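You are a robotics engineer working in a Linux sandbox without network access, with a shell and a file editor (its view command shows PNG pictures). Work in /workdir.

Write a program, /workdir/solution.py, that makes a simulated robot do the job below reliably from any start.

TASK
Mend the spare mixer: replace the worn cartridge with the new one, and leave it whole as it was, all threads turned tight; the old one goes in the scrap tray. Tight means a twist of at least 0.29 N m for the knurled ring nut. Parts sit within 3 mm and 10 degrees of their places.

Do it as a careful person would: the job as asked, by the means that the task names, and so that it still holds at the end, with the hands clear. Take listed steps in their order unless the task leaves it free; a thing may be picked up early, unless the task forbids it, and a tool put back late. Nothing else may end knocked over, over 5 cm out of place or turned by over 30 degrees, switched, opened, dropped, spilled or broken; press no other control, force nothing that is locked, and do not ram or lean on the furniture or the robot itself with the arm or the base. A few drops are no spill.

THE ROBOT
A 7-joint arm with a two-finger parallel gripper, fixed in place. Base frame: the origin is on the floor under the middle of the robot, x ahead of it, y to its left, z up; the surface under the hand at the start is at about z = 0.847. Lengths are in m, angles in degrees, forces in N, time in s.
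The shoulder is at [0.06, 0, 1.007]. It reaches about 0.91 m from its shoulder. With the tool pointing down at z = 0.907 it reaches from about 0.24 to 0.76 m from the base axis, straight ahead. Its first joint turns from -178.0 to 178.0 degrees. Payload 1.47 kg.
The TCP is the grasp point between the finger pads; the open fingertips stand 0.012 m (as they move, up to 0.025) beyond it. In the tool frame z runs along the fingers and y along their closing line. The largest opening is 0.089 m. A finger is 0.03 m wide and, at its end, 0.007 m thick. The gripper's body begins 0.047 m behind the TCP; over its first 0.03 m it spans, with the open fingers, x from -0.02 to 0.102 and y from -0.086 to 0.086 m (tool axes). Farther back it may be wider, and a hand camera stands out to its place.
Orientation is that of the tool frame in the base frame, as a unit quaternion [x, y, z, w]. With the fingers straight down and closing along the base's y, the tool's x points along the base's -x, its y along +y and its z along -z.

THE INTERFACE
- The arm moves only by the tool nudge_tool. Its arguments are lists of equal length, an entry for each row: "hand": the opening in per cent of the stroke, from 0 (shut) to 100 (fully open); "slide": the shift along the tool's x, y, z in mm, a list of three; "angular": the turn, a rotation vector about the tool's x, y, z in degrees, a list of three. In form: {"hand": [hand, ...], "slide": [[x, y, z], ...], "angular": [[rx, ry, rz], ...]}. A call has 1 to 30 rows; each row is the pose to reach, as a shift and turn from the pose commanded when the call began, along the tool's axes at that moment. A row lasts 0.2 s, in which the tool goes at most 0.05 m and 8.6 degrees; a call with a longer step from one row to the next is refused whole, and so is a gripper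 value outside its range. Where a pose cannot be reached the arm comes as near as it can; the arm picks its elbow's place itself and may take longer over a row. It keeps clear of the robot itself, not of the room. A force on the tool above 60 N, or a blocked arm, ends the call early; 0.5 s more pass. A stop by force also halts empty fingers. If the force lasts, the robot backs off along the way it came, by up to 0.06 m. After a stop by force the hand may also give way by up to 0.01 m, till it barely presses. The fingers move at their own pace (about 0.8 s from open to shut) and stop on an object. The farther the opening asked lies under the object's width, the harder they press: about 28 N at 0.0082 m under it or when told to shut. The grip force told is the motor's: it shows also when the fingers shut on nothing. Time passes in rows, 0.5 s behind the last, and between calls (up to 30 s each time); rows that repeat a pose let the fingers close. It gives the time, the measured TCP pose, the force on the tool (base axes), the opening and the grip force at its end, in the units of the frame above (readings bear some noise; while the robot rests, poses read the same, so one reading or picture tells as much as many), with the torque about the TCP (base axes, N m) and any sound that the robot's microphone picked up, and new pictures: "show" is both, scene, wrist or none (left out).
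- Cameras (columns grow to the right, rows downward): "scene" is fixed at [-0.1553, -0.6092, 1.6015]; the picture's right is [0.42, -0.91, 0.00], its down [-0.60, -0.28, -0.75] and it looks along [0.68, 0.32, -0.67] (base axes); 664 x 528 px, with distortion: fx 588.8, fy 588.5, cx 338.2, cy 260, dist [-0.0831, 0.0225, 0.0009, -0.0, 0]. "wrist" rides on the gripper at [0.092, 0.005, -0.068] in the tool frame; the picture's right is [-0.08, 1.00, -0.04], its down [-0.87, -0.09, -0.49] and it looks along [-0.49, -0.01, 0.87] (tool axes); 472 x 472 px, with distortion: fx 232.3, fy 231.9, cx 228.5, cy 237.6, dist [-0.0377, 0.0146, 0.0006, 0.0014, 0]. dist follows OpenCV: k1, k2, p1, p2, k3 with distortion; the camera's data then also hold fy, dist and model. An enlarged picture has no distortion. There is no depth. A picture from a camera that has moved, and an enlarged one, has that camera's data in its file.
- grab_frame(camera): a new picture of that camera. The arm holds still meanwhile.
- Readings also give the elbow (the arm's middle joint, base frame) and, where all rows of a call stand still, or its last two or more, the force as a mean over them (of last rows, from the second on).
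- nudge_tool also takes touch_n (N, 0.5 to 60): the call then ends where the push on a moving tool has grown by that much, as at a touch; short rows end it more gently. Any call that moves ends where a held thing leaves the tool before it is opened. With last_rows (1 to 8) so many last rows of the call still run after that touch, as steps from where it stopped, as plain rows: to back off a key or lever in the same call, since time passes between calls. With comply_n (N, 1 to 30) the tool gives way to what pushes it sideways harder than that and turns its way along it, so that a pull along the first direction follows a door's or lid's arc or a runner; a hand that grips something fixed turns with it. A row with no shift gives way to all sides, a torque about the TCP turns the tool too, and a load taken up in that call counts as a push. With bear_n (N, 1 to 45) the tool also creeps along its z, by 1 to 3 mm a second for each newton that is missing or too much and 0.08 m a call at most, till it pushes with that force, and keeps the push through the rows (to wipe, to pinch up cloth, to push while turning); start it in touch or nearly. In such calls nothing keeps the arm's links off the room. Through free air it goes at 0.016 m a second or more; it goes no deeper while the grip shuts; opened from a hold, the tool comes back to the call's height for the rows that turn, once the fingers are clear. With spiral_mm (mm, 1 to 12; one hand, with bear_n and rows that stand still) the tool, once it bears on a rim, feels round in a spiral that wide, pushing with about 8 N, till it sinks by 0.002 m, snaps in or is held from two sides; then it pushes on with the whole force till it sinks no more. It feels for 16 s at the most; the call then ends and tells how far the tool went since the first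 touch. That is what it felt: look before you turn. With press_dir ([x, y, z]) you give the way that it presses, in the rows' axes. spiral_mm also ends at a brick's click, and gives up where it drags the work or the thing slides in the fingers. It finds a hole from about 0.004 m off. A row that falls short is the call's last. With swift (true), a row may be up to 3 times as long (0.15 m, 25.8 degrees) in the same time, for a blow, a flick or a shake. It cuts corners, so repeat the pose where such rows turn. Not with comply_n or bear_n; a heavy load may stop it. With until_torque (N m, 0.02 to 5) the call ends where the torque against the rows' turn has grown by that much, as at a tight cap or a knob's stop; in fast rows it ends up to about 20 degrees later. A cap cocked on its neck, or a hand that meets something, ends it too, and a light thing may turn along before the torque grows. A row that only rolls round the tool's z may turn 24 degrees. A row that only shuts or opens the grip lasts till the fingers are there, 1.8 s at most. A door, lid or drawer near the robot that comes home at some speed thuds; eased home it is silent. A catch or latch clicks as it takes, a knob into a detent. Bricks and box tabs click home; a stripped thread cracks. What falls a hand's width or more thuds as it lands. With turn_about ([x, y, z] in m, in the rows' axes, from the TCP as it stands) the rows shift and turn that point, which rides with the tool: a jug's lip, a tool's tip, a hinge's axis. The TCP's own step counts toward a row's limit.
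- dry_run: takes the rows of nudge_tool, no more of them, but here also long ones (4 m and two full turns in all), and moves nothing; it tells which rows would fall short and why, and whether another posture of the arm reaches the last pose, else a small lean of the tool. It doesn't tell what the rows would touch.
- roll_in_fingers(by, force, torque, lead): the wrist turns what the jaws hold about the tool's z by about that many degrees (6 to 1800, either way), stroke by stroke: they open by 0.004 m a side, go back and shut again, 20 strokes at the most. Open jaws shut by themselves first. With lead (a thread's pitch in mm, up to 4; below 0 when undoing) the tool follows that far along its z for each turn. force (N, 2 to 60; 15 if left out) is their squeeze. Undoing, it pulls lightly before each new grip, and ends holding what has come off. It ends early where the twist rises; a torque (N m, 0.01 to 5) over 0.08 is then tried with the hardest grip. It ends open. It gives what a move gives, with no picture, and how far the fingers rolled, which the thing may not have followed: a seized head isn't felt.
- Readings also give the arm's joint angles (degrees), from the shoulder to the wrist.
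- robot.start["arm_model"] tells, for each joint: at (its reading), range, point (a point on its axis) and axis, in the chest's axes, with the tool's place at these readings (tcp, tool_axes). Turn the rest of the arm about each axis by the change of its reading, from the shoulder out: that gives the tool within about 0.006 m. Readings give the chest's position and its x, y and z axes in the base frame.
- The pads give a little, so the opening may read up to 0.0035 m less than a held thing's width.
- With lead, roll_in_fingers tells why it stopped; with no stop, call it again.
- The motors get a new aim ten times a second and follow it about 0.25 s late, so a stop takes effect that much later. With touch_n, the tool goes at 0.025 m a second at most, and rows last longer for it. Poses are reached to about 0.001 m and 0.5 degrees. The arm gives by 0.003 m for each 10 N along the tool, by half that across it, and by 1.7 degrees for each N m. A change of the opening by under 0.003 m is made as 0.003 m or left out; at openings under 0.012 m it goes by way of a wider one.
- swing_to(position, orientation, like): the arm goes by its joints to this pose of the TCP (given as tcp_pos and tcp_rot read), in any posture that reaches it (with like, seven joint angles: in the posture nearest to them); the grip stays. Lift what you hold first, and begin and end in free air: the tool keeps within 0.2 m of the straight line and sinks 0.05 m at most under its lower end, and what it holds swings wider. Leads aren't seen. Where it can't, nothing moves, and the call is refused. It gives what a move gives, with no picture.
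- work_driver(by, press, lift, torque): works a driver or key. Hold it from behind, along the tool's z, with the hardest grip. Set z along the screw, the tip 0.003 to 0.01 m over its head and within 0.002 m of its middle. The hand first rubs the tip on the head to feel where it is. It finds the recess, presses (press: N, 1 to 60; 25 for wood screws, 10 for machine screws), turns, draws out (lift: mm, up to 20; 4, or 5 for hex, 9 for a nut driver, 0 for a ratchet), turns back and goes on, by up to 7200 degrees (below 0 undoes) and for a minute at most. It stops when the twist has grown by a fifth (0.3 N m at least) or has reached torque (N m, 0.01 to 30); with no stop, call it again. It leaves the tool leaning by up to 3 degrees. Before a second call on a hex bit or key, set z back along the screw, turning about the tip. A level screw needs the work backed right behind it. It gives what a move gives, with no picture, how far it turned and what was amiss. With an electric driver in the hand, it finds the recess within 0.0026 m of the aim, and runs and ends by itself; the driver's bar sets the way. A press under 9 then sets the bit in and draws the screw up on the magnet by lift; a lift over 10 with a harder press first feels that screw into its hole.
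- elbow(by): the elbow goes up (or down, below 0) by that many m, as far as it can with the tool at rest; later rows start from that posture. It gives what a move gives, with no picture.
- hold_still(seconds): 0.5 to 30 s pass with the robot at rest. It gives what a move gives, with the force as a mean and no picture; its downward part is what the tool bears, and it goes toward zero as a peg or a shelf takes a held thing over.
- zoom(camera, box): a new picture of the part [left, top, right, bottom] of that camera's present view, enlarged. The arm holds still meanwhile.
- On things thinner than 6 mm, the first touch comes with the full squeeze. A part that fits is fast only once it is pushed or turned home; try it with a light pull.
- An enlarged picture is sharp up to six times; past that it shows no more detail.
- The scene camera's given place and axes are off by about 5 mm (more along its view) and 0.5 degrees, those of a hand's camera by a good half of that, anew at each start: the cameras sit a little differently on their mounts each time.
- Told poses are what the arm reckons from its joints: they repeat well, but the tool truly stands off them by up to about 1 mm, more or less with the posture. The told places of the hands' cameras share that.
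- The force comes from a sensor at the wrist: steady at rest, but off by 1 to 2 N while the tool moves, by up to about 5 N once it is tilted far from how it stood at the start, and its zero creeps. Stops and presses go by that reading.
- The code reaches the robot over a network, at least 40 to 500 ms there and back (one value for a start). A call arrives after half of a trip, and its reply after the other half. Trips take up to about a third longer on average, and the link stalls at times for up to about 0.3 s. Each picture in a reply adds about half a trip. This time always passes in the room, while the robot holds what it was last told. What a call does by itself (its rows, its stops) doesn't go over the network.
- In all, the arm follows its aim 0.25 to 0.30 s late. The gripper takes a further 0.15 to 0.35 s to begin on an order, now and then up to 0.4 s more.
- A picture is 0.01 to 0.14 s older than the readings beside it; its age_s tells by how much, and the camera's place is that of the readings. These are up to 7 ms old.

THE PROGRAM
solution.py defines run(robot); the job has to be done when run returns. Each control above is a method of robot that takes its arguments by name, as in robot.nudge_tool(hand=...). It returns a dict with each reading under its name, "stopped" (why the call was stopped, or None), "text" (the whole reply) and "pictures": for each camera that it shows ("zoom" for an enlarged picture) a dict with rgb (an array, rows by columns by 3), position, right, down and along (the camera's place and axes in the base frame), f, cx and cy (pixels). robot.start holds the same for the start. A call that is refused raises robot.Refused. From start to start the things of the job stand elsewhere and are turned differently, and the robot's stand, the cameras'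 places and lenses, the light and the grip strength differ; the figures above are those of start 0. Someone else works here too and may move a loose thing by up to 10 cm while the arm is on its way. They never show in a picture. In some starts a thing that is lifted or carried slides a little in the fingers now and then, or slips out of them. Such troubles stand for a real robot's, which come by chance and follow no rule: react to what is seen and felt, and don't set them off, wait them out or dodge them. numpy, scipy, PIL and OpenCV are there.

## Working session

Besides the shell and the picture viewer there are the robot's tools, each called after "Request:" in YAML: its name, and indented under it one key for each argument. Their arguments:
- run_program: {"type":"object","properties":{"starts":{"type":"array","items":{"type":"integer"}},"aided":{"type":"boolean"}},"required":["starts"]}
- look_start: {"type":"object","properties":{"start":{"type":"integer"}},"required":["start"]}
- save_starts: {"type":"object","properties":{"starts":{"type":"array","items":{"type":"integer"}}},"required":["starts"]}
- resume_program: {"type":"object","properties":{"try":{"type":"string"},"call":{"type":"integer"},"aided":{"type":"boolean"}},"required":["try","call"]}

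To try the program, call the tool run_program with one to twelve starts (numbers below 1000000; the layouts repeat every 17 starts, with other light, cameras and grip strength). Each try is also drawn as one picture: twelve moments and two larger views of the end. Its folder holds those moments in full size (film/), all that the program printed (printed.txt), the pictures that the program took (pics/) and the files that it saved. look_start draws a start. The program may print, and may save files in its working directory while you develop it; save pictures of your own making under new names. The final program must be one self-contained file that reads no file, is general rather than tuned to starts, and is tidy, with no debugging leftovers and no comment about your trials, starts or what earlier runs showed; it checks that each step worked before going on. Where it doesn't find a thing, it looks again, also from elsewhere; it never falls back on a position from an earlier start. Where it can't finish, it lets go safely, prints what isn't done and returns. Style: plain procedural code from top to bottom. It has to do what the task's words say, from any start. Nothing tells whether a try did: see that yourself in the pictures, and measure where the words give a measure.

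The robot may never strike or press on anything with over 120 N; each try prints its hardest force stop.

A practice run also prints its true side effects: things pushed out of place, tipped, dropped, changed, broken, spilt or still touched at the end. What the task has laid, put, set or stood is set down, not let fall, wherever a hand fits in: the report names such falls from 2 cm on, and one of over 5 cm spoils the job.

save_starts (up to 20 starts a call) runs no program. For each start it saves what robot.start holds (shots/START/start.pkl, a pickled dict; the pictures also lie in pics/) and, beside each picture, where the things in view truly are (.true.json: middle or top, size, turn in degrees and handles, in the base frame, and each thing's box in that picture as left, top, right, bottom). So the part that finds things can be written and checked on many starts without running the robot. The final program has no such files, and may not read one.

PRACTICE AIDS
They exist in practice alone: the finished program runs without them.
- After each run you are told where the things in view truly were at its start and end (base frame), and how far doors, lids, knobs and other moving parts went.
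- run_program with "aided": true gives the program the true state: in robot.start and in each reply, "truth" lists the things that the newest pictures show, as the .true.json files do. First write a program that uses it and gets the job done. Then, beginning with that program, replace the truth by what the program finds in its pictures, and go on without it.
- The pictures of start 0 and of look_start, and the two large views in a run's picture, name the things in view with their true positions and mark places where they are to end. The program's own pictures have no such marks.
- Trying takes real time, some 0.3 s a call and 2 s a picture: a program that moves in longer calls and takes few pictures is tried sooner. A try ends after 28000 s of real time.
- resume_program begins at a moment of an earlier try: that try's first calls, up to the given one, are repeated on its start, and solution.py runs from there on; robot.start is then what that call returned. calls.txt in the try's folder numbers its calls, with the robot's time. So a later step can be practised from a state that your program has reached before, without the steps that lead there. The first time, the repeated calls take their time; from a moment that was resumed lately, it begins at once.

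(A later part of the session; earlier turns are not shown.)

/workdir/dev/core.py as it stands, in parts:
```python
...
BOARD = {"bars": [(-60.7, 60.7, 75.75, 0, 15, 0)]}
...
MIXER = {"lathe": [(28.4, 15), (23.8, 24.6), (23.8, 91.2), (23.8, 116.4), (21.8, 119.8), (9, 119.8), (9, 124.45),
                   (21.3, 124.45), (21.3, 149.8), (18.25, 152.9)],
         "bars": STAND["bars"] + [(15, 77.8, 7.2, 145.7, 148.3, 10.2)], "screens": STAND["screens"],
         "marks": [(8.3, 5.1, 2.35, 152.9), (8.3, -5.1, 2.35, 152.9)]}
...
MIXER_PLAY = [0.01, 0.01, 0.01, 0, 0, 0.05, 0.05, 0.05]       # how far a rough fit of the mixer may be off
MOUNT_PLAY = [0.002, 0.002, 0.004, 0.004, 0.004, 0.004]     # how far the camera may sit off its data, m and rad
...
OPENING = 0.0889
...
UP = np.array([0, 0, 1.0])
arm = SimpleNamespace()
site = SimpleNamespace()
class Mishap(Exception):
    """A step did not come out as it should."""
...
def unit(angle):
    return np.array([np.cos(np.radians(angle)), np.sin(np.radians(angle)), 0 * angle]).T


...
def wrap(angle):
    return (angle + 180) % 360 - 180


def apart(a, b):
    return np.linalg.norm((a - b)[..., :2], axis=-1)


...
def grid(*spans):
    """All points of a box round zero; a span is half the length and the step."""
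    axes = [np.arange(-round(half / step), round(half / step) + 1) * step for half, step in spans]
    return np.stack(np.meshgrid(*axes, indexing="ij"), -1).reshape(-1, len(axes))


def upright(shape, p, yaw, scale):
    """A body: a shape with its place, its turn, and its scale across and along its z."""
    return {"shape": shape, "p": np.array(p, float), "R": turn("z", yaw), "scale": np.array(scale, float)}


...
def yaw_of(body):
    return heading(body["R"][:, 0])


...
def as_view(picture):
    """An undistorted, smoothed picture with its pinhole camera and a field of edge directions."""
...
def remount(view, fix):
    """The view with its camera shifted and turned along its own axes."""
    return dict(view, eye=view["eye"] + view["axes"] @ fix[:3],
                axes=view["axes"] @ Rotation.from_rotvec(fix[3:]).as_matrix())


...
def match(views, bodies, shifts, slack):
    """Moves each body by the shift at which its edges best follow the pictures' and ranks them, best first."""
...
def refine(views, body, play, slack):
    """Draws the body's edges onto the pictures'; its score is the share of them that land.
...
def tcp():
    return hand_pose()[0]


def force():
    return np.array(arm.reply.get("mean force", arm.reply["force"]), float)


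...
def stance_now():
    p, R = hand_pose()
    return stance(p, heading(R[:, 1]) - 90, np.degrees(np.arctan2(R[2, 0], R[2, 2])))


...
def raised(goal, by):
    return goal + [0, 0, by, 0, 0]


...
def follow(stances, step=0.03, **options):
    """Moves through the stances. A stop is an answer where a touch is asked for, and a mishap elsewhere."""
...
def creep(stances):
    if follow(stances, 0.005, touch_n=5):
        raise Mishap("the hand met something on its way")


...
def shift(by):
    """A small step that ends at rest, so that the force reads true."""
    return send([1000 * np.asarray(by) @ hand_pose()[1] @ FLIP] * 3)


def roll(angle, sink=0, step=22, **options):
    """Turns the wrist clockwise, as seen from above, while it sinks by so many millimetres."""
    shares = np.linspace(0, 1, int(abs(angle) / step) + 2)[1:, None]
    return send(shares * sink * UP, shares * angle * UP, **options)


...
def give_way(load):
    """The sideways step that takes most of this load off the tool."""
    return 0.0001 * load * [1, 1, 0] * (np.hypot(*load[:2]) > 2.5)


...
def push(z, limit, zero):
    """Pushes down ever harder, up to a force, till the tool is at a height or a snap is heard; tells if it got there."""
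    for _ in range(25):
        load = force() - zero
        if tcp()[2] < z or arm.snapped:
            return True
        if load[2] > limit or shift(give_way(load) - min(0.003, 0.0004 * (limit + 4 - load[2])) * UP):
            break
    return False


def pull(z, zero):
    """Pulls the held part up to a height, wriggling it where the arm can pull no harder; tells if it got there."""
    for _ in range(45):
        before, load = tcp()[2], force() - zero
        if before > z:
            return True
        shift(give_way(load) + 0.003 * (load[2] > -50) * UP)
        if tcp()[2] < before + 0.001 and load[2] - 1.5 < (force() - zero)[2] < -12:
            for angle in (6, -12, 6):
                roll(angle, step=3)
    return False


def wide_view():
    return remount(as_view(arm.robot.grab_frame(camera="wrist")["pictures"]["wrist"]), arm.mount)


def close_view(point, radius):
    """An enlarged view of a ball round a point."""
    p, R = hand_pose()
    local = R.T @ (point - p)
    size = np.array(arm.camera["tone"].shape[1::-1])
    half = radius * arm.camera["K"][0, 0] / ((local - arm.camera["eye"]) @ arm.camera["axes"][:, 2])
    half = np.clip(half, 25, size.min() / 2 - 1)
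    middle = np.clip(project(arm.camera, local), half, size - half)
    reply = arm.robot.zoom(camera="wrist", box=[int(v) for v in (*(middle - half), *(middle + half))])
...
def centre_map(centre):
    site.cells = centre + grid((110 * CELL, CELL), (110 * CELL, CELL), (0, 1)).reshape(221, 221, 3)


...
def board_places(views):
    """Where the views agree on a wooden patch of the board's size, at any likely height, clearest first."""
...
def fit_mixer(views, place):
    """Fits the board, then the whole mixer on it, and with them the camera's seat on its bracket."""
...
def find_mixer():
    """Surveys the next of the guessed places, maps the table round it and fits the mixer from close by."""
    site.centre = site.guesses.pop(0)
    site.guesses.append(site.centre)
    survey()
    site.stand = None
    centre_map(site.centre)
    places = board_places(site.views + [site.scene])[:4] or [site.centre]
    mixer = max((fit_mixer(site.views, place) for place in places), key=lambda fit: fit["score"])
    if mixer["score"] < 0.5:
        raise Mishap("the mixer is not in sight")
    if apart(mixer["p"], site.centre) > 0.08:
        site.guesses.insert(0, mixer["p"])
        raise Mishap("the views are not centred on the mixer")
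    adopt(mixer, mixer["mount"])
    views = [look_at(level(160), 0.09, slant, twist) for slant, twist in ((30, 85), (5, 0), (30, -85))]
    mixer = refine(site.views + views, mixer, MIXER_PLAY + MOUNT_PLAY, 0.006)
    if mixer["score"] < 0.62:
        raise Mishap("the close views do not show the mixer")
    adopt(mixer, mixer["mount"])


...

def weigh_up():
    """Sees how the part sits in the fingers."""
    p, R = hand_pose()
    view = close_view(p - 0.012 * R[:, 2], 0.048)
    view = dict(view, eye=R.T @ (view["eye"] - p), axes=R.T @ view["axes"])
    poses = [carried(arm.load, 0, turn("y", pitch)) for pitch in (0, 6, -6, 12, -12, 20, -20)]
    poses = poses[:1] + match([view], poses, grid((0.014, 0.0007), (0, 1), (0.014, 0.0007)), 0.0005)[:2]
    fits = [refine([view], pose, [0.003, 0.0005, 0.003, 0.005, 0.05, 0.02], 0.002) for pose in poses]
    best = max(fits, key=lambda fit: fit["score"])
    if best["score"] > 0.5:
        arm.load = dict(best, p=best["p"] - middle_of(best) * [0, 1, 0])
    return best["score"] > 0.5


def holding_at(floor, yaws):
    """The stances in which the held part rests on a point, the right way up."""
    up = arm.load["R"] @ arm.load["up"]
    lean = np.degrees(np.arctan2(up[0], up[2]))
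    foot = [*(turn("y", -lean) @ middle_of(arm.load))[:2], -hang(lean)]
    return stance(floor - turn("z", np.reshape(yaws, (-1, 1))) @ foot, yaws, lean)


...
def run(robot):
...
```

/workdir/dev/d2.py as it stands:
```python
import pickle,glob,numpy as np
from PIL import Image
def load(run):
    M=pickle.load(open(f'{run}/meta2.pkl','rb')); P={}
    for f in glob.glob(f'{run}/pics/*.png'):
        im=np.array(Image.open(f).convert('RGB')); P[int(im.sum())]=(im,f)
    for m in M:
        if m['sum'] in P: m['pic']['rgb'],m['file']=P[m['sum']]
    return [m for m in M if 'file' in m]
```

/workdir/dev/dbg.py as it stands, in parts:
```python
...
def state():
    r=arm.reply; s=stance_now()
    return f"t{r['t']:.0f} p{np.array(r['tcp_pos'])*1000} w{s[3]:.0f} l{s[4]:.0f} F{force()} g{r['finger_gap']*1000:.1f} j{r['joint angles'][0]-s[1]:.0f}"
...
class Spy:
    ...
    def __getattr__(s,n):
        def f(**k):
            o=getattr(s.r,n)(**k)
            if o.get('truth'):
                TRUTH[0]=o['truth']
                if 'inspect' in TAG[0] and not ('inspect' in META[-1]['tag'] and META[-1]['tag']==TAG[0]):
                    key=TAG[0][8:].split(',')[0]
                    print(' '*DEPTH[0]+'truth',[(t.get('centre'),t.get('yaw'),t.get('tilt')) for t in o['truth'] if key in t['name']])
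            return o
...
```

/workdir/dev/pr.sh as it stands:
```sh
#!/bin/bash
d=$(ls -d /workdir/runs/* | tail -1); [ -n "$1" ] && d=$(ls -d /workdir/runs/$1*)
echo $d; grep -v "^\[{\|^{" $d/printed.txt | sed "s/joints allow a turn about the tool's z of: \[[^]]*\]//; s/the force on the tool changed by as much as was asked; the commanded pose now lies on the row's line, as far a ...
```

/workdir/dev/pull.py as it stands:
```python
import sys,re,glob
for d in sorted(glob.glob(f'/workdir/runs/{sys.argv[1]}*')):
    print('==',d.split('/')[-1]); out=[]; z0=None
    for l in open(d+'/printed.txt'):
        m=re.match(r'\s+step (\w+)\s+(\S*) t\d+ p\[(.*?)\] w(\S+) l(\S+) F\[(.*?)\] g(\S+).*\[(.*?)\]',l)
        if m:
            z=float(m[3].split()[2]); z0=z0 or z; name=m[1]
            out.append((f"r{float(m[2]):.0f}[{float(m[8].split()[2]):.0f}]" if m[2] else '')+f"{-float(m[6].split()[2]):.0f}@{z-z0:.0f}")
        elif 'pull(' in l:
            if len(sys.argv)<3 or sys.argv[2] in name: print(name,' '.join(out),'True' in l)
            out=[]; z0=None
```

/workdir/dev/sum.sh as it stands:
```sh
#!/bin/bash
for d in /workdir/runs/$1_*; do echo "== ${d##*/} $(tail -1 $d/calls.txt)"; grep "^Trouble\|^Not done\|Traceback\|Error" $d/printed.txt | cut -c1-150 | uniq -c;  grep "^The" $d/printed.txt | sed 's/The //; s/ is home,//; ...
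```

```bash
cd /workdir && cat > dev/t2.py <<'E'
import sys,glob,time; sys.path.insert(0,'/workdir/dev')
from multiprocessing import Pool
import numpy as np, cv2
import core as C
from d2 import load
np.set_printoptions(precision=1,suppress=True)
def one(run):
    cv2.setNumThreads(1)
    M=load(run); true=M[-1]['stand']; out=[]
    if true is None: return run+' none'
    first=[]
    for m in M:
        if 'inspect' in m['tag']: break
        if m['tag'].startswith('survey'): first.append(m)
    for k in range(0,len(first),6):
        views=[C.as_view(m['pic']) for m in first[k:k+6]]
        C.centre_map(true['p']+[0.01,-0.02,0.005])
        places=C.board_places(views)
        place=min(places,key=lambda p:C.apart(p,true['p']))
        t=time.process_time(); f=C.fit_mixer(views,place)
        out.append(f"{run[-11:]} {k//6} sc{f['score']:.2f} dp{1000*(f['p']-true['p'])} ds{100*(f['scale']-true['scale'])} dy{C.wrap(C.yaw_of(f)-C.yaw_of(true)):.1f} mount{1000*f['mount']} final{true['score']:.2f} t{time.process_time()-t:.1f}")
    return '\n'.join(out)
if __name__=='__main__':
    runs=sorted(r for a in sys.argv[1:] for r in glob.glob(f'/workdir/runs/{a}*'))
    with Pool(8) as p:
        for o in p.map(one,runs): print(o)
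E
nproc; OMP_NUM_THREADS=1 python3 dev/t2.py 015 016
```

```text
2
015_start24 0 sc0.78 dp[-0.8 -0.8 -2.3] ds[-0.1 -0. ] dy0.1 mount[ 1.  -0.   0.9  3.4 -5.  -4.4] final0.82 t9.7
015_start31 0 sc0.68 dp[ 0.2 -0.3  5.5] ds[-2.  -0.9] dy-0.9 mount[-1.2 -0.1 -4.1 -3.4  1.9 -1.8] final0.80 t9.5
015_start32 0 sc0.80 dp[0.5 0.1 0.1] ds[0.4 0.1] dy0.1 mount[-2.3 -0.8  4.9 -2.1  4.1  6.9] final0.82 t9.5
015_start32 1 sc0.82 dp[ 0.2 -0.9 -0.4] ds[ 0.2 -0.6] dy0.0 mount[-2.  -1.4  5.6 -2.9  2.9  9.1] final0.82 t8.5
015_start33 0 sc0.83 dp[ 1.2  0.7 -1.7] ds[0.2 0.1] dy-0.2 mount[-1.5  0.6  3.2 -2.   4.  -3.9] final0.85 t9.6
015_start34 0 sc0.90 dp[-0.5 -0.4 -0.4] ds[-0.4 -0.1] dy-0.1 mount[-1.6 -2.5  8.3  4.9 -0.1 -1.4] final0.90 t9.4
015_start38 0 sc0.87 dp[ 0.1  1.  -0.1] ds[0.1 0.2] dy-0.0 mount[-0.7 -0.7  1.1  2.   5.2  0.4] final0.88 t9.4
015_start38 1 sc0.89 dp[-0.1  0.9 -1.9] ds[-0.3  0.2] dy-0.1 mount[-0.  -0.3  3.1  3.9  4.1  0.9] final0.88 t8.5
015_start40 0 sc0.85 dp[ 1.2  0.5 -2.1] ds[0.1 0.4] dy-0.2 mount[-0.4  1.4  6.2 -2.5 -0.1  1. ] final0.85 t9.6
015_start41 0 sc0.69 dp[ 1.4  0.  -0.9] ds[ 0.9 -0.8] dy0.1 mount[-0.5  0.8 -0.5  3.9 -1.6  4.2] final0.80 t9.6
015_start45 0 sc0.58 dp[-0.3  1.1  9.8] ds[-1.8  3.3] dy-0.4 mount[-0.9 -2.3 -6.1 -2.2  2.7  3.6] final0.85 t9.7
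015_start46 0 sc0.77 dp[ 0.4 -0.2  0.1] ds[ 0. -0.] dy-0.2 mount[-0.2 -0.   4.1 -0.8 -2.7  0.4] final0.79 t9.8
015_start47 0 sc0.77 dp[ 0.3 -0.8 -7.8] ds[-0.   0.4] dy-0.3 mount[-0.4 -0.7  6.8 -2.7 -0.  -0.3] final0.80 t9.9
015_start58 0 sc0.78 dp[-0.4  0.  -2.2] ds[ 0.2 -0.3] dy0.1 mount[ 0.7 -2.   4.4  2.5  4.  -1. ] final0.81 t9.9
016_start24 0 sc0.57 dp[-1.5 -0.1 16.3] ds[ 4.2 -0.8] dy0.3 mount[ 0.  -0.1 -5.2  0.7  0.6 -2.4] final0.83 t10.1
016_start41 0 sc0.73 dp[ 0.8 -0.   0.2] ds[0.7 0.5] dy-0.0 mount[-3.1  0.6 -0.2  2.6  1.9  3.8] final0.81 t9.3
016_start54 0 sc0.61 dp[  2.2  -0.1 -23.9] ds[-0.5  2.9] dy0.0 mount[ 3.6  0.1  3.3 -2.1 -1.4  4.5] final0.82 t10.1
016_start60 0 sc0.77 dp[ 1.7  0.1 -0.1] ds[ 1.  -1.4] dy0.9 mount[-1.9 -0.6  1.8  4.   1.5  0.1] final0.88 t9.2
016_start75 0 sc0.85 dp[ 1.  -0.7 -4.2] ds[-0.1 -0.2] dy0.0 mount[-1.2 -0.2  2.4 -0.8  3.7 -3.1] final0.86 t9.8
016_start92 0 sc0.57 dp[ 2.2 -1.2  5. ] ds[-0.6  3.5] dy0.4 mount[ 1.3 -2.5 -1.4  0.9  0.4  1.1] final0.83 t10.1
016_start92 1 sc0.56 dp[ 1.4 -1.3  8. ] ds[-0.8  4. ] dy0.4 mount[ 2.5 -1.  -3.8  2.5 -1.5  2.3] final0.83 t7.8
016_start92 2 sc0.42 dp[ 1.8  0.2 -3.8] ds[0.5 1.1] dy0.0 mount[ 1.9 -3.8  1.1 -2.3 -1.2  1.2] final0.83 t8.3
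016_start92 3 sc0.63 dp[-1.3  3.  10.9] ds[-1.3  0.7] dy-0.2 mount[-1.7  0.9 -1.4 -4.4  6.5  4.7] final0.83 t8.0
016_start92 4 sc0.79 dp[ 0.3 -0.4 -2.1] ds[-0.   0.1] dy-0.1 mount[ 1.1 -1.1  4.7  1.3  3.1  4.8] final0.83 t8.0
```

```bash
cd /workdir && cat > dev/t3.py <<'E'
import sys,glob,time; sys.path.insert(0,'/workdir/dev')
from multiprocessing import Pool
import numpy as np, cv2
import core as C
from core import *
from d2 import load
np.set_printoptions(precision=0,suppress=True)
def one(run):
    cv2.setNumThreads(1)
    M=load(run); true=M[-1]['stand']; out=[]
    d=lambda f:f"{f['score']:.2f} z{1000*(f['p']-true['p'])[2]:.0f} s{100*(f['scale']-true['scale'])}"
    first=[]
    for m in M:
        if 'inspect' in m['tag']: break
        if m['tag'].startswith('survey'): first.append(m)
    for k in range(0,len(first),6):
        views=[C.as_view(m['pic']) for m in first[k:k+6]]
        C.centre_map(true['p']+[0.01,-0.02,0.005])
        place=min(C.board_places(views),key=lambda p:C.apart(p,true['p']))
        s=f"{run[-11:]} pz{1000*(place-true['p'])[2]:.0f}"
        boards = [upright(BOARD, place + 0.015 * UP, yaw, [s, s]) for yaw in range(0, 180, 6) for s in (0.88, 0.97, 1.07)]
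        board = match(views, boards, grid((0.056, 0.008), (0.056, 0.008), (0.06, 0.012)), 0.005)[0]; s+=' | '+d(board)
        board = refine(views, board, [0.02, 0.02, 0.02, 0, 0, 0.1, 0.1, 0] + MOUNT_PLAY, 0.012); s+=' | '+d(board)+f" m{board['mount'][2]*1000:.0f}"
        wide = board["scale"][0]
        mixers = [upright(MIXER, board["p"] - 0.01 * wide * unit(yaw), yaw, [wide, tall]) for yaw in (yaw_of(board), yaw_of(board) + 180) for tall in np.arange(0.76, 1.22, 0.02)]
        mixer = match([remount(view, board["mount"]) for view in views], mixers, grid((0.004, 0.002), (0.004, 0.002), (0.009, 0.003)), 0.0015)[0]; s+=' | '+d(mixer)
        for i in range(3):
            mixer=refine(views, mixer, MIXER_PLAY + MOUNT_PLAY, 0.006); s+=' | '+d(mixer)
        out.append(s)
    return '\n'.join(out)
if __name__=='__main__':
    runs=sorted(r for a in sys.argv[1:] for r in glob.glob(f'/workdir/runs/{a}*'))
    with Pool(2) as p:
        for o in p.map(one,runs): print(o)
E
OMP_NUM_THREADS=1 python3 dev/t3.py 015_start31 015_start45 015_start41 016_start24 016_start54 016_start92
```

```text
015_start31 pz-40 | 0.51 z-13 s[ 1. 13.] | 0.72 z5 s[ 0. 13.] m-5 | 0.36 z8 s[0. 0.] | 0.68 z6 s[-2. -1.] | 0.74 z1 s[-1. -2.] | 0.76 z-3 s[-0. -0.]
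015_start41 pz-25 | 0.58 z2 s[1. 3.] | 0.75 z-3 s[-0.  3.] m7 | 0.41 z-3 s[-0. -1.] | 0.69 z-1 s[ 1. -1.] | 0.72 z-1 s[1. 1.] | 0.72 z-1 s[1. 1.]
015_start45 pz-40 | 0.56 z-1 s[5. 5.] | 0.79 z18 s[-1.  5.] m-13 | 0.43 z21 s[-1. -2.] | 0.58 z10 s[-2.  3.] | 0.67 z-2 s[-1.  6.] | 0.81 z-2 s[-1.  1.]
016_start24 pz-25 | 0.47 z2 s[1. 3.] | 0.76 z12 s[0. 3.] m-9 | 0.35 z15 s[ 0. -1.] | 0.57 z16 s[ 4. -1.] | 0.59 z5 s[2. 4.] | 0.68 z-3 s[-0.  7.]
016_start54 pz-55 | 0.54 z-16 s[5. 6.] | 0.73 z-27 s[3. 6.] m6 | 0.40 z-24 s[3. 3.] | 0.61 z-24 s[-0.  3.] | 0.62 z-19 s[1. 1.] | 0.62 z-12 s[2. 1.]
016_start92 pz-10 | 0.52 z-7 s[2. 3.] | 0.70 z9 s[1. 3.] m-8 | 0.44 z12 s[1. 1.] | 0.57 z5 s[-1.  3.] | 0.65 z-1 s[-0.  5.] | 0.79 z-1 s[0. 0.]
016_start92 pz-10 | 0.51 z-7 s[2. 3.] | 0.70 z10 s[1. 3.] m-9 | 0.43 z13 s[1. 1.] | 0.56 z8 s[-1.  4.] | 0.59 z4 s[-0.  4.] | 0.65 z-2 s[-0.  4.]
016_start92 pz5 | 0.42 z-4 s[2. 3.] | 0.53 z-3 s[2. 3.] m-4 | 0.24 z0 s[2. 1.] | 0.42 z-4 s[1. 1.] | 0.42 z-4 s[-1.  1.] | 0.42 z-2 s[-1.  1.]
016_start92 pz-10 | 0.56 z-7 s[2. 3.] | 0.74 z5 s[0. 3.] m1 | 0.41 z11 s[ 0. -1.] | 0.63 z11 s[-1.  1.] | 0.57 z9 s[-2.  3.] | 0.61 z4 s[-1.  5.]
016_start92 pz-10 | 0.56 z5 s[2. 3.] | 0.79 z-2 s[0. 3.] m3 | 0.50 z-2 s[0. 1.] | 0.79 z-2 s[-0.  0.] | 0.77 z-1 s[-0. -1.] | 0.73 z0 s[-0. -3.]
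```

```bash
cd /workdir && python3 - <<'E'
s=open('dev/t3.py').read()
s=s.replace("0.1, 0.1, 0] + MOUNT_PLAY, 0.012)","0.1, 0.1, 0], 0.012)")
s=s.replace("""        for i in range(3):
            mixer=refine(views, mixer, MIXER_PLAY + MOUNT_PLAY, 0.006); s+=' | '+d(mixer)""","""        for i in range(2):
            mixer=refine(views, mixer, MIXER_PLAY + MOUNT_PLAY, 0.006); s+=' | '+d(mixer)+f" m{mixer['mount'][2]*1000:.0f}"; views=[remount(v,mixer['mount']) for v in views]""")
open('dev/t3.py','w').write(s)
E
OMP_NUM_THREADS=1 python3 dev/t3.py 015 016
```

```text
015_start24 pz-10 | 0.46 z-7 s[2. 3.] | 0.78 z-1 s[-0.  3.] m0 | 0.34 z-1 s[-0.  1.] | 0.78 z-2 s[-0. -0.] m1 | 0.78 z-3 s[-0. -0.] m1
015_start31 pz-40 | 0.51 z-13 s[ 1. 13.] | 0.70 z-13 s[ 2. 13.] m0 | 0.35 z-4 s[2. 0.] | 0.76 z-2 s[-0. -0.] m-1 | 0.76 z-2 s[-0. -0.] m-0
015_start32 pz-55 | 0.62 z-4 s[5. 5.] | 0.77 z2 s[1. 5.] m0 | 0.48 z2 s[1. 0.] | 0.81 z0 s[0. 0.] m5 | 0.81 z-1 s[0. 0.] m1
015_start32 pz-55 | 0.60 z-4 s[5. 5.] | 0.76 z2 s[0. 5.] m0 | 0.45 z-1 s[0. 2.] | 0.81 z-1 s[0. 0.] m6 | 0.81 z-2 s[0. 0.] m1
015_start33 pz-55 | 0.59 z-4 s[ 1. 13.] | 0.81 z-5 s[ 1. 13.] m0 | 0.45 z-5 s[1. 2.] | 0.83 z-2 s[0. 0.] m3 | 0.83 z-2 s[0. 0.] m0
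015_start34 pz-25 | 0.56 z2 s[7. 8.] | 0.66 z6 s[7. 8.] m0 | 0.47 z9 s[7. 1.] | 0.88 z0 s[0. 0.] m6 | 0.90 z-3 s[0. 0.] m4
015_start38 pz-70 | 0.56 z5 s[-3. -4.] | 0.79 z6 s[-1. -4.] m0 | 0.58 z6 s[-1. -3.] | 0.87 z0 s[0. 0.] m1 | 0.87 z-0 s[0. 0.] m0
015_start38 pz-55 | 0.56 z8 s[-3. -4.] | 0.82 z5 s[-1. -4.] m0 | 0.56 z2 s[-1. -1.] | 0.89 z-2 s[-0.  0.] m3 | 0.89 z-3 s[-0.  0.] m0
015_start40 pz-55 | 0.54 z-4 s[ 6. 14.] | 0.73 z-6 s[ 2. 14.] m0 | 0.52 z-6 s[2. 3.] | 0.85 z-2 s[0. 0.] m6 | 0.85 z-2 s[-0.  0.] m0
015_start41 pz-25 | 0.58 z2 s[1. 3.] | 0.72 z1 s[1. 3.] m0 | 0.35 z1 s[1. 1.] | 0.76 z-1 s[0. 0.] m4 | 0.77 z-5 s[0. 0.] m4
015_start45 pz-40 | 0.56 z-1 s[5. 5.] | 0.72 z-1 s[-0.  5.] m0 | 0.45 z2 s[-0. -2.] | 0.84 z-0 s[-0. -0.] m-1 | 0.85 z-0 s[-0. -0.] m-0
015_start46 pz-40 | 0.56 z-1 s[-1. -1.] | 0.79 z-0 s[ 1. -1.] m0 | 0.45 z-0 s[1. 0.] | 0.76 z-0 s[ 0. -0.] m4 | 0.77 z-0 s[ 0. -0.] m0
015_start47 pz-40 | 0.61 z-13 s[1. 3.] | 0.78 z-7 s[1. 3.] m0 | 0.43 z-7 s[1. 2.] | 0.77 z-8 s[0. 0.] m7 | 0.77 z-9 s[-0.  0.] m1
015_start58 pz-25 | 0.43 z2 s[2. 3.] | 0.69 z4 s[-1.  3.] m0 | 0.32 z4 s[-1. -1.] | 0.78 z-2 s[-0. -0.] m4 | 0.78 z-3 s[-0. -0.] m1
016_start24 pz-25 | 0.47 z2 s[1. 3.] | 0.73 z-1 s[1. 3.] m0 | 0.34 z-1 s[1. 1.] | 0.79 z-3 s[-0.  0.] m1 | 0.79 z-3 s[-0.  0.] m1
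016_start41 pz-10 | 0.51 z5 s[2. 3.] | 0.73 z1 s[1. 3.] m0 | 0.34 z-2 s[1. 3.] | 0.71 z1 s[1. 0.] m-1 | 0.76 z-2 s[ 0. -0.] m6
016_start54 pz-55 | 0.54 z-16 s[5. 6.] | 0.72 z-13 s[2. 6.] m0 | 0.40 z-13 s[2. 3.] | 0.80 z-5 s[0. 0.] m-1 | 0.79 z-4 s[-0. -0.] m-1
016_start60 pz-25 | 0.59 z2 s[ 3. 11.] | 0.78 z3 s[ 1. 11.] m0 | 0.40 z3 s[1. 0.] | 0.83 z-0 s[0. 0.] m6 | 0.86 z-3 s[-0.  0.] m4
016_start75 pz-25 | 0.56 z-10 s[2. 3.] | 0.81 z-4 s[0. 3.] m0 | 0.40 z-4 s[ 0. -1.] | 0.85 z-4 s[-0. -0.] m2 | 0.85 z-4 s[-0. -0.] m0
016_start92 pz-10 | 0.52 z-7 s[2. 3.] | 0.66 z-2 s[1. 3.] m0 | 0.42 z1 s[1. 1.] | 0.79 z-2 s[0. 0.] m4 | 0.79 z-2 s[0. 0.] m1
016_start92 pz-10 | 0.51 z-7 s[2. 3.] | 0.70 z-2 s[1. 3.] m0 | 0.41 z1 s[1. 1.] | 0.78 z-3 s[1. 0.] m3 | 0.79 z-3 s[0. 0.] m2
016_start92 pz5 | 0.42 z-4 s[2. 3.] | 0.47 z-3 s[1. 3.] m0 | 0.25 z-0 s[1. 1.] | 0.42 z-4 s[0. 1.] m1 | 0.42 z-3 s[-0.  1.] m0
016_start92 pz-10 | 0.56 z-7 s[2. 3.] | 0.65 z-1 s[1. 3.] m0 | 0.47 z2 s[1. 1.] | 0.80 z-1 s[0. 0.] m4 | 0.80 z-2 s[0. 0.] m1
016_start92 pz-10 | 0.56 z5 s[2. 3.] | 0.62 z4 s[-0.  3.] m0 | 0.45 z4 s[-0. -1.] | 0.79 z-2 s[-0.  0.] m5 | 0.79 z-4 s[-0.  0.] m1
```

```bash
cd /workdir && python3 - <<'E'
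s=open('dev/core.py').read()
def rep(a,b,n=1):
    global s
    assert s.count(a)==n,(a,s.count(a))
    s=s.replace(a,b)
rep('''0.1, 0.1, 0] + MOUNT_PLAY, 0.012)''','''0.1, 0.1, 0], 0.012)''')
rep('''    mixer = match([remount(view, board["mount"]) for view in views], mixers,
                  grid((0.004, 0.002), (0.004, 0.002), (0.009, 0.003)), 0.0015)[0]
''','''    mixer = match(views, mixers, grid((0.004, 0.002), (0.004, 0.002), (0.009, 0.003)), 0.0015)[0]
''')
rep('''    if mixer["score"] < 0.5:
        raise Mishap("the mixer is not in sight")
    if apart(mixer["p"], site.centre) > 0.08:
        site.guesses.insert(0, mixer["p"])
        raise Mishap("the views are not centred on the mixer")
''','''    if mixer["score"] > 0.4 and apart(mixer["p"], site.centre) > 0.08:
        site.guesses.insert(0, mixer["p"])
        raise Mishap("the views are not centred on the mixer")
    if mixer["score"] < 0.5:
        raise Mishap("the mixer is not in sight")
''')
rep('''    """Pushes down ever harder, up to a force, till the tool is at a height or a snap is heard; tells if it got there."""''',
'''    """Pushes down ever harder, up to a force, and tells whether the tool got to a height or a snap was heard."""''')
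i=s.index('def pull(');j=s.index('def wide_view')
s=s[:i]+'''def pull(z, zero):
    """Pulls the held part up to a height, and tells whether it came.

    Where the shoulder can pull no harder, the elbow goes aside to lighten its load. After that the part is wriggled.
    """
    span, stalls = arm.reply["finger_gap"], 0
    for _ in range(40):
        before, load = tcp()[2], force() - zero
        if stalls > 4 or arm.reply["finger_gap"] < span - 0.004:
            break
        if before > z:
            return True
        shift(give_way(load) + 0.003 * UP)
        if tcp()[2] < before + 0.001 and load[2] - 1.5 < (force() - zero)[2] < -15:
            stalls += 1
            shift(give_way(force() - zero))
            if stalls == 1:
                arm.reply = arm.robot.elbow(by=-0.055)
            else:
                for angle in (6, -12, 6):
                    roll(angle, step=3)
    return False


'''+s[j:]
rep('''    weigh_up()
    goal = holding_at(floor, yaw)[0]
    creep([raised(goal, 0.008)])
    if not follow([raised(goal, -0.012)], 0.002, touch_n=3):''','''    if weigh_up():
        creep([raised(holding_at(floor, yaw)[0], 0.008)])
    if not follow([raised(holding_at(floor, yaw)[0], -0.012)], 0.002, touch_n=3):''')
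open('dev/core.py','w').write(s)
d=open('dev/dbg.py').read()
d=d.replace("""            if o.get('truth'):""","""            if n=='elbow': print('    elbow',o['text'][:900].replace('\\n',' | '))
            if o.get('truth'):""")
open('dev/dbg.py','w').write(d)
E
cat dev/core.py dev/dbg.py > solution.py; python3 -c "import solution"; awk 'length>120' dev/core.py
```

```text
(no output)
```

Request:
run_program:
  starts: [41,24,75]

```text
start 41: the program ran to its end; ended at 835 s after 529 calls; force stops 0; side effects: none; picture: runs/017_start41/film.png
truly, at the start (base frame, m): new cartridge middle [0.536, -0.459, 0.683], turned -126.0 degrees; chrome shroud middle [0.623, -0.395, 0.746], turned -136.0 degrees; mixer lever middle [0.606, -0.377, 0.777], turned -136.0 degrees; scrap tray top [0.485, -0.565, 0.659], turned 127.0 degrees; bath salt box middle [0.37, -0.274, 0.702], turned -59.0 degrees; deodorant can middle [0.326, -0.454, 0.732], turned 18.0 degrees
truly, at the end (base frame, m): new cartridge middle [0.622, -0.394, 0.752], turned -136.0 degrees; knurled ring nut middle [0.623, -0.395, 0.744], turned -50.0 degrees; chrome shroud middle [0.623, -0.395, 0.746], turned -135.0 degrees; mixer lever middle [0.606, -0.377, 0.777], turned -136.0 degrees; worn cartridge middle [0.471, -0.548, 0.686], turned 135.0 degrees; scrap tray top [0.485, -0.565, 0.659], turned 127.0 degrees; bath salt box middle [0.37, -0.274, 0.702], turned -59.0 degrees; deodorant can middle [0.326, -0.454, 0.732], turned 18.0 degrees; leaflet middle [0.808, -0.607, 0.777], turned -145.0 degrees; scrap tray middle [0.485, -0.565, 0.667], turned 127.0 degrees

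start 24: the program ran to its end; ended at 1050 s after 635 calls; force stops 0; side effects: none; picture: runs/017_start24/film.png
truly, at the start (base frame, m): new cartridge middle [0.536, -0.459, 0.683], turned -126.0 degrees; chrome shroud middle [0.623, -0.395, 0.746], turned -136.0 degrees; mixer lever middle [0.606, -0.377, 0.777], turned -136.0 degrees; scrap tray top [0.485, -0.565, 0.659], turned 127.0 degrees; bath salt box middle [0.311, -0.343, 0.702], turned -59.0 degrees; soap refill bottle middle [0.456, -0.262, 0.749], turned -179.0 degrees; scrap tray middle [0.485, -0.565, 0.667], turned 127.0 degrees
truly, at the end (base frame, m): new cartridge middle [0.622, -0.394, 0.752], turned -136.0 degrees; knurled ring nut middle [0.623, -0.395, 0.744], turned -86.0 degrees; chrome shroud middle [0.623, -0.395, 0.746], turned -136.0 degrees; mixer lever middle [0.606, -0.377, 0.777], turned -136.0 degrees; worn cartridge middle [0.477, -0.556, 0.686], turned 139.0 degrees; scrap tray top [0.485, -0.565, 0.659], turned 127.0 degrees; soap refill bottle middle [0.456, -0.262, 0.749], turned -179.0 degrees; leaflet middle [0.808, -0.607, 0.777], turned -145.0 degrees; scrap tray middle [0.485, -0.565, 0.667], turned 127.0 degrees; bath salt box middle [0.311, -0.343, 0.702], turned -59.0 degrees

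start 75: the program ran to its end; ended at 824 s after 529 calls; force stops 0; side effects: none; picture: runs/017_start75/film.png
truly, at the start (base frame, m): new cartridge middle [0.536, -0.459, 0.683], turned -126.0 degrees; chrome shroud middle [0.623, -0.395, 0.746], turned -136.0 degrees; mixer lever middle [0.606, -0.377, 0.777], turned -136.0 degrees; scrap tray top [0.485, -0.565, 0.659], turned 127.0 degrees; bath salt box middle [0.311, -0.343, 0.702], turned -59.0 degrees
truly, at the end (base frame, m): new cartridge middle [0.622, -0.394, 0.752], turned -135.0 degrees; knurled ring nut middle [0.623, -0.395, 0.744], turned -52.0 degrees; chrome shroud middle [0.623, -0.395, 0.746], turned -135.0 degrees; mixer lever middle [0.606, -0.377, 0.777], turned -137.0 degrees; worn cartridge middle [0.471, -0.547, 0.686], turned 138.0 degrees; scrap tray top [0.485, -0.565, 0.659], turned 127.0 degrees; toothbrush cup middle [0.503, -0.244, 0.702], turned -149.0 degrees; bath salt box middle [0.311, -0.343, 0.702], turned -59.0 degrees
```

```bash
cd /workdir && bash dev/sum.sh 017; python3 dev/pull.py 017 worn; for d in runs/017_*; do grep -B2 -A3 "  elbow" $d/printed.txt | cut -c1-520; done; bash dev/pr.sh 017_start24 175 | grep -v "step \|swing\|ease(" | grep -B4 "^Trouble"
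```

```text
== 017_start24 635 1050.2 s nudge_tool
      1 Trouble: the worn cartridge does not come off.
      1 Trouble: the lever is not where it was looked for.
new cartridge +0.3|nut 0.4 N m, -0.8|shroud -0.2|lever +0.1|mixer is mended.|
== 017_start41 529 834.7 s nudge_tool
new cartridge +0.3|nut 0.4 N m, -0.7|shroud +0.1|lever +0.2|mixer is mended.|
== 017_start75 529 823.7 s nudge_tool
new cartridge -0.2|nut 0.4 N m, -0.6|shroud +0.3|lever +0.4|mixer is mended.|
== 017_start24
worn 5@0 8@0 12@0 14@1 14@4 11@15 12@15 16@15 20@15 21@15 20@15 23@18 23@18 r6[9]24@20 r-12[-7]22@22 r6[8]20@23 24@23 25@23 24@23 r6[7]23@25 r-12[-17]12@35 r6[-5]12@35 False
worn 5@0 9@0 12@0 16@0 19@0 20@1 21@1 21@1 0@24 0@27 0@30 0@33 True
== 017_start41
worn 5@0 9@0 12@0 15@0 18@1 19@2 19@5 15@18 17@18 19@18 20@18 20@18 True
== 017_start75
worn 5@0 9@0 12@0 14@0 17@1 21@1 22@1 19@6 13@18 17@18 22@18 24@18 24@19 24@19 r6[7]24@20 r-12[-18]23@23 r6[3]22@24 19@50 True
    step worn  t395 p[ 624.4 -395.6  793.6] w-5 l-0 F[  4.6  -2.5 -20.9] g15.5 j-4 [ -8. -10.   1.]
    step worn  t396 p[ 624.4 -395.6  793.6] w-5 l-1 F[  2.2  -1.5 -20.4] g15.5 j-4 [-4. -6. -1.]
    elbow t: 397.9 | tcp_pos: [0.6237, -0.3959, 0.7961] | tcp_rot: [0.965, -0.261, -0.008, -0.001] | force: [-0.4, 4.1, -22.7] | moment: [0.15, 0.1, 0.0] | finger_gap: 0.0155 | grasp_force: 27.7 | joint angles: [-62.5, 73.4, 64.3, 55.4, -61.2, 80.5, 16.6] | elbow: [0.2352, -0.2329, 1.069] | chest position: [0.0002, -0.0002, 1.0069] | chest axes: [[1.0, -0.0001, -0.0004], [0.0001, 1.0, 0.0002], [0.0004, -0.0002, 1.0]]
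    step worn  t399 p[ 623.7 -396.   796.3] w-5 l-1 F[  3.8   0.9 -23.4] g15.5 j-28 [ 6.  0. -2.]
    step worn  t400 p[ 623.6 -396.   796.5] w-5 l-1 F[ -1.1   0.3 -22.7] g15.5 j-27 [ 4. 11. -2.]
    step worn 6.0 t402 p[ 624.4 -395.9  798.2] w1 l-1 F[ -0.3  -1.2 -23.8] g15.5 j-27 [-2.  8.  9.]
--
    step worn  t491 p[ 623.  -394.4  796.2] w-5 l-1 F[  4.5  -3.  -21.1] g15.5 j-4 [-12.  -6.   1.]
    step worn  t492 p[ 622.9 -394.4  796.2] w-5 l-1 F[  4.3  -2.9 -20.7] g15.5 j-4 [-14.  -5.   2.]
    elbow t: 494.3 | tcp_pos: [0.6261, -0.3969, 0.808] | tcp_rot: [0.966, -0.26, -0.003, 0.001] | force: [-0.5, 1.9, -4.4] | moment: [-0.24, 0.04, 0.01] | finger_gap: 0.0155 | grasp_force: 28.3 | joint angles: [-62.3, 72.9, 65.5, 54.7, -61.8, 81.5, 16.5] | elbow: [0.235, -0.2318, 1.0721] | chest position: [-0.0001, -0.0004, 1.0069] | chest axes: [[1.0, 0.0, -0.0002], [0.0, 1.0, 0.0005], [0.0002, -0.0005, 1.0]]
    step worn  t496 p[ 627.  -396.9  819.1] w-5 l-0 F[ 0.4 -0.1 -0.5] g15.5 j-27 [ 1. 10.  0.]
    step worn  t497 p[ 626.9 -396.5  821.9] w-5 l-0 F[ 0.2 -0.2 -0.5] g15.5 j-27 [3. 3. 0.]
    step worn  t498 p[ 627.  -396.8  824.9] w-5 l-0 F[ 0.3  0.  -0.5] g15.5 j-27 [-2.  5.  0.]
    step worn  t387 p[ 624.  -396.6  795.3] w-4 l-1 F[  2.2  -3.2 -20.1] g15.7 j-9 [-13.  -5.  -1.]
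    step worn  t388 p[ 624.1 -396.6  795.3] w-4 l-1 F[  0.5  -2.2 -19.8] g15.7 j-9 [-10.  -1.  -2.]
    elbow t: 389.9 | tcp_pos: [0.6253, -0.3999, 0.8108] | tcp_rot: [0.964, -0.266, -0.003, 0.001] | force: [-0.1, 0.3, -2.6] | moment: [-0.01, 0.01, 0.0] | finger_gap: 0.0157 | grasp_force: 28.2 | joint angles: [-62.1, 72.7, 65.0, 54.1, -61.3, 81.6, 16.7] | elbow: [0.2362, -0.231, 1.073] | chest position: [0.0001, -0.0001, 1.007] | chest axes: [[1.0, -0.0001, -0.0001], [0.0001, 1.0, 0.0001], [0.0001, -0.0001, 1.0]]
  pull(0.8073, [0.11, -0.08, -0.3]) = True t390 p[ 625.3 -399.9  810.8] w-4 l-0 F[-0.1  0.3 -2.6] g15.7 j-27 
 grasp(worn cartridge) = True t392 p[ 625.7 -398.3  859.3] w-4 l-0 F[ 0.   0.1 -0.8] g15.7 j-26 
  weigh_up() = True t397 p[ 469.7 -550.7  746.6] w67 l-0 F[ 0.2  0.2 -0.8] g15.7 j-27 <p[  0.1   0.2 -51.7] yaw164.8 tilt0.6 sc0.76>
    step worn  t374 p[ 622.4 -394.3  779.5] w-4 l-1 F[  4.9  -4.9 -22.3] g15.6 j-12 [ -3. -32.  -4.]
    step worn  t375 p[ 622.7 -394.7  784. ] w-4 l-1 F[ -3.2  -0.  -19.1] g15.6 j-12 [14. -7. -3.]
    elbow t: 376.2 | tcp_pos: [0.6238, -0.3956, 0.7887] | tcp_rot: [0.965, -0.264, -0.007, -0.003] | force: [-6.0, 4.8, -18.2] | moment: [0.22, -0.02, -0.01] | finger_gap: 0.0156 | grasp_force: 28.1 | joint angles: [-62.9, 74.5, 65.2, 55.7, -62.5, 80.2, 17.3] | elbow: [0.2339, -0.235, 1.064] | chest position: [0.0001, -0.0002, 1.007] | chest axes: [[1.0, -0.0001, -0.0003], [0.0001, 1.0, 0.0001], [0.0003, -0.0001, 1.0]]
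    step worn  t377 p[ 625.3 -396.6  796.5] w-4 l-0 F[ -3.6   2.1 -12.8] g15.6 j-28 [16. -9.  3.]
    step worn  t378 p[ 625.2 -396.6  796.6] w-4 l0 F[  1.4  -0.2 -17.1] g15.6 j-28 [ 11. -24.   0.]
    step worn  t380 p[ 625.2 -396.6  796.6] w-4 l-0 F[ -0.2   0.1 -21.6] g15.6 j-28 [  9. -23.  -2.]
 feel_top(worn cartridge) = 0.7797 t367 p[ 623.1 -395.2  840. ] w-5 l0 F[ 0.1  0.  -0.3] g0.0 j-4 
  best_grip(<p[ 623.9 -395.1  726.3] yaw134.9 tilt0.0 sc0.83>) = ([0.6885, -35.0172, 0.7783, -4.9522, 0.0],0.0155,[0.0, 0.0, 1.0]) t367 p[ 623.1 -395.2  840. ] w-5 l0 F[ 0.1  
    elbow t: 397.9 | tcp_pos: [0.6237, -0.3959, 0.7961] | tcp_rot: [0.965, -0.261, -0.008, -0.001] | force: [-0.4, 4.1, -22.7] | moment: [0.15, 0.1, 0.0] | finger_gap: 0.0155 
  pull(0.8083, [0.22, -0.06, -0.39]) = False t413 p[ 626.8 -397.6  813.2] w-5 l0 F[  0.   -2.8 -11.9] g7.1 j-27 
Trouble: the worn cartridge does not come off.
--
 feel_top(shroud) = 0.7589 t917 p[ 624.1 -394.3  818.5] w-5 l0 F[ 0.5  0.3 -0.8] g22.1 j4 
The shroud is home, -0.2 mm off the former height.
>persist(refit, lever)
 inspect(lever, [0.659, -0.241, 0.6698]) = None t926 p[ 661.7 -237.6  770.2] w-7 l-0 F[ 0.4  0.4 -0.6] g69.3 j2 
Trouble: the lever is not where it was looked for.
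```

```bash
cd /workdir && cat > dev/drop.py <<'E'


# ======== forced drops (dev only)
_send2=send; RNG=[None]; DROPS=[0]
def send(s,t=None,**k):
    if RNG[0] is None: RNG[0]=np.random.default_rng(int(arm.robot.start['pictures']['scene']['rgb'].sum()))
    if arm.load and TAG[0].startswith(('set_down','put_on')) and len(s)>9 and not k and DROPS[0]<3:
        name=arm.load['name']
        if RNG[0].random()<{'lever':0.45,'shroud':0.25,'nut':0.15,'worn cartridge':0.35,'new cartridge':0.6}[name] and abs(stance_now()[4])<5:
            DROPS[0]+=1; n=int(RNG[0].integers(4,len(s)+1)); wide=min(100,100*(arm.reply['finger_gap']+0.012)/OPENING)
            arm.reply=arm.robot.nudge_tool(hand=[0]*(n-3)+[wide]*3,slide=np.asarray(s)[:n].tolist(),angular=np.asarray(t)[:n].tolist())
            print('DROP',name,state())
            _send2([[0,0,0]]); _send2([[0,0,0]]*5)
            print('NOT DROPPED')
    return _send2(s,t,**k)
E
python3 - <<'E'
d=open('/workdir/dev/dbg.py').read()
d=d.replace("""            if n=='elbow': print('    elbow',o['text'][:900].replace('\\n',' | '))\n""","""            if n=='elbow': print('    elbow')\n""")
open('/workdir/dev/dbg.py','w').write(d)
E
cat dev/core.py dev/dbg.py dev/drop.py > solution.py; python3 -c "import solution"
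```

```text
(no output)
```

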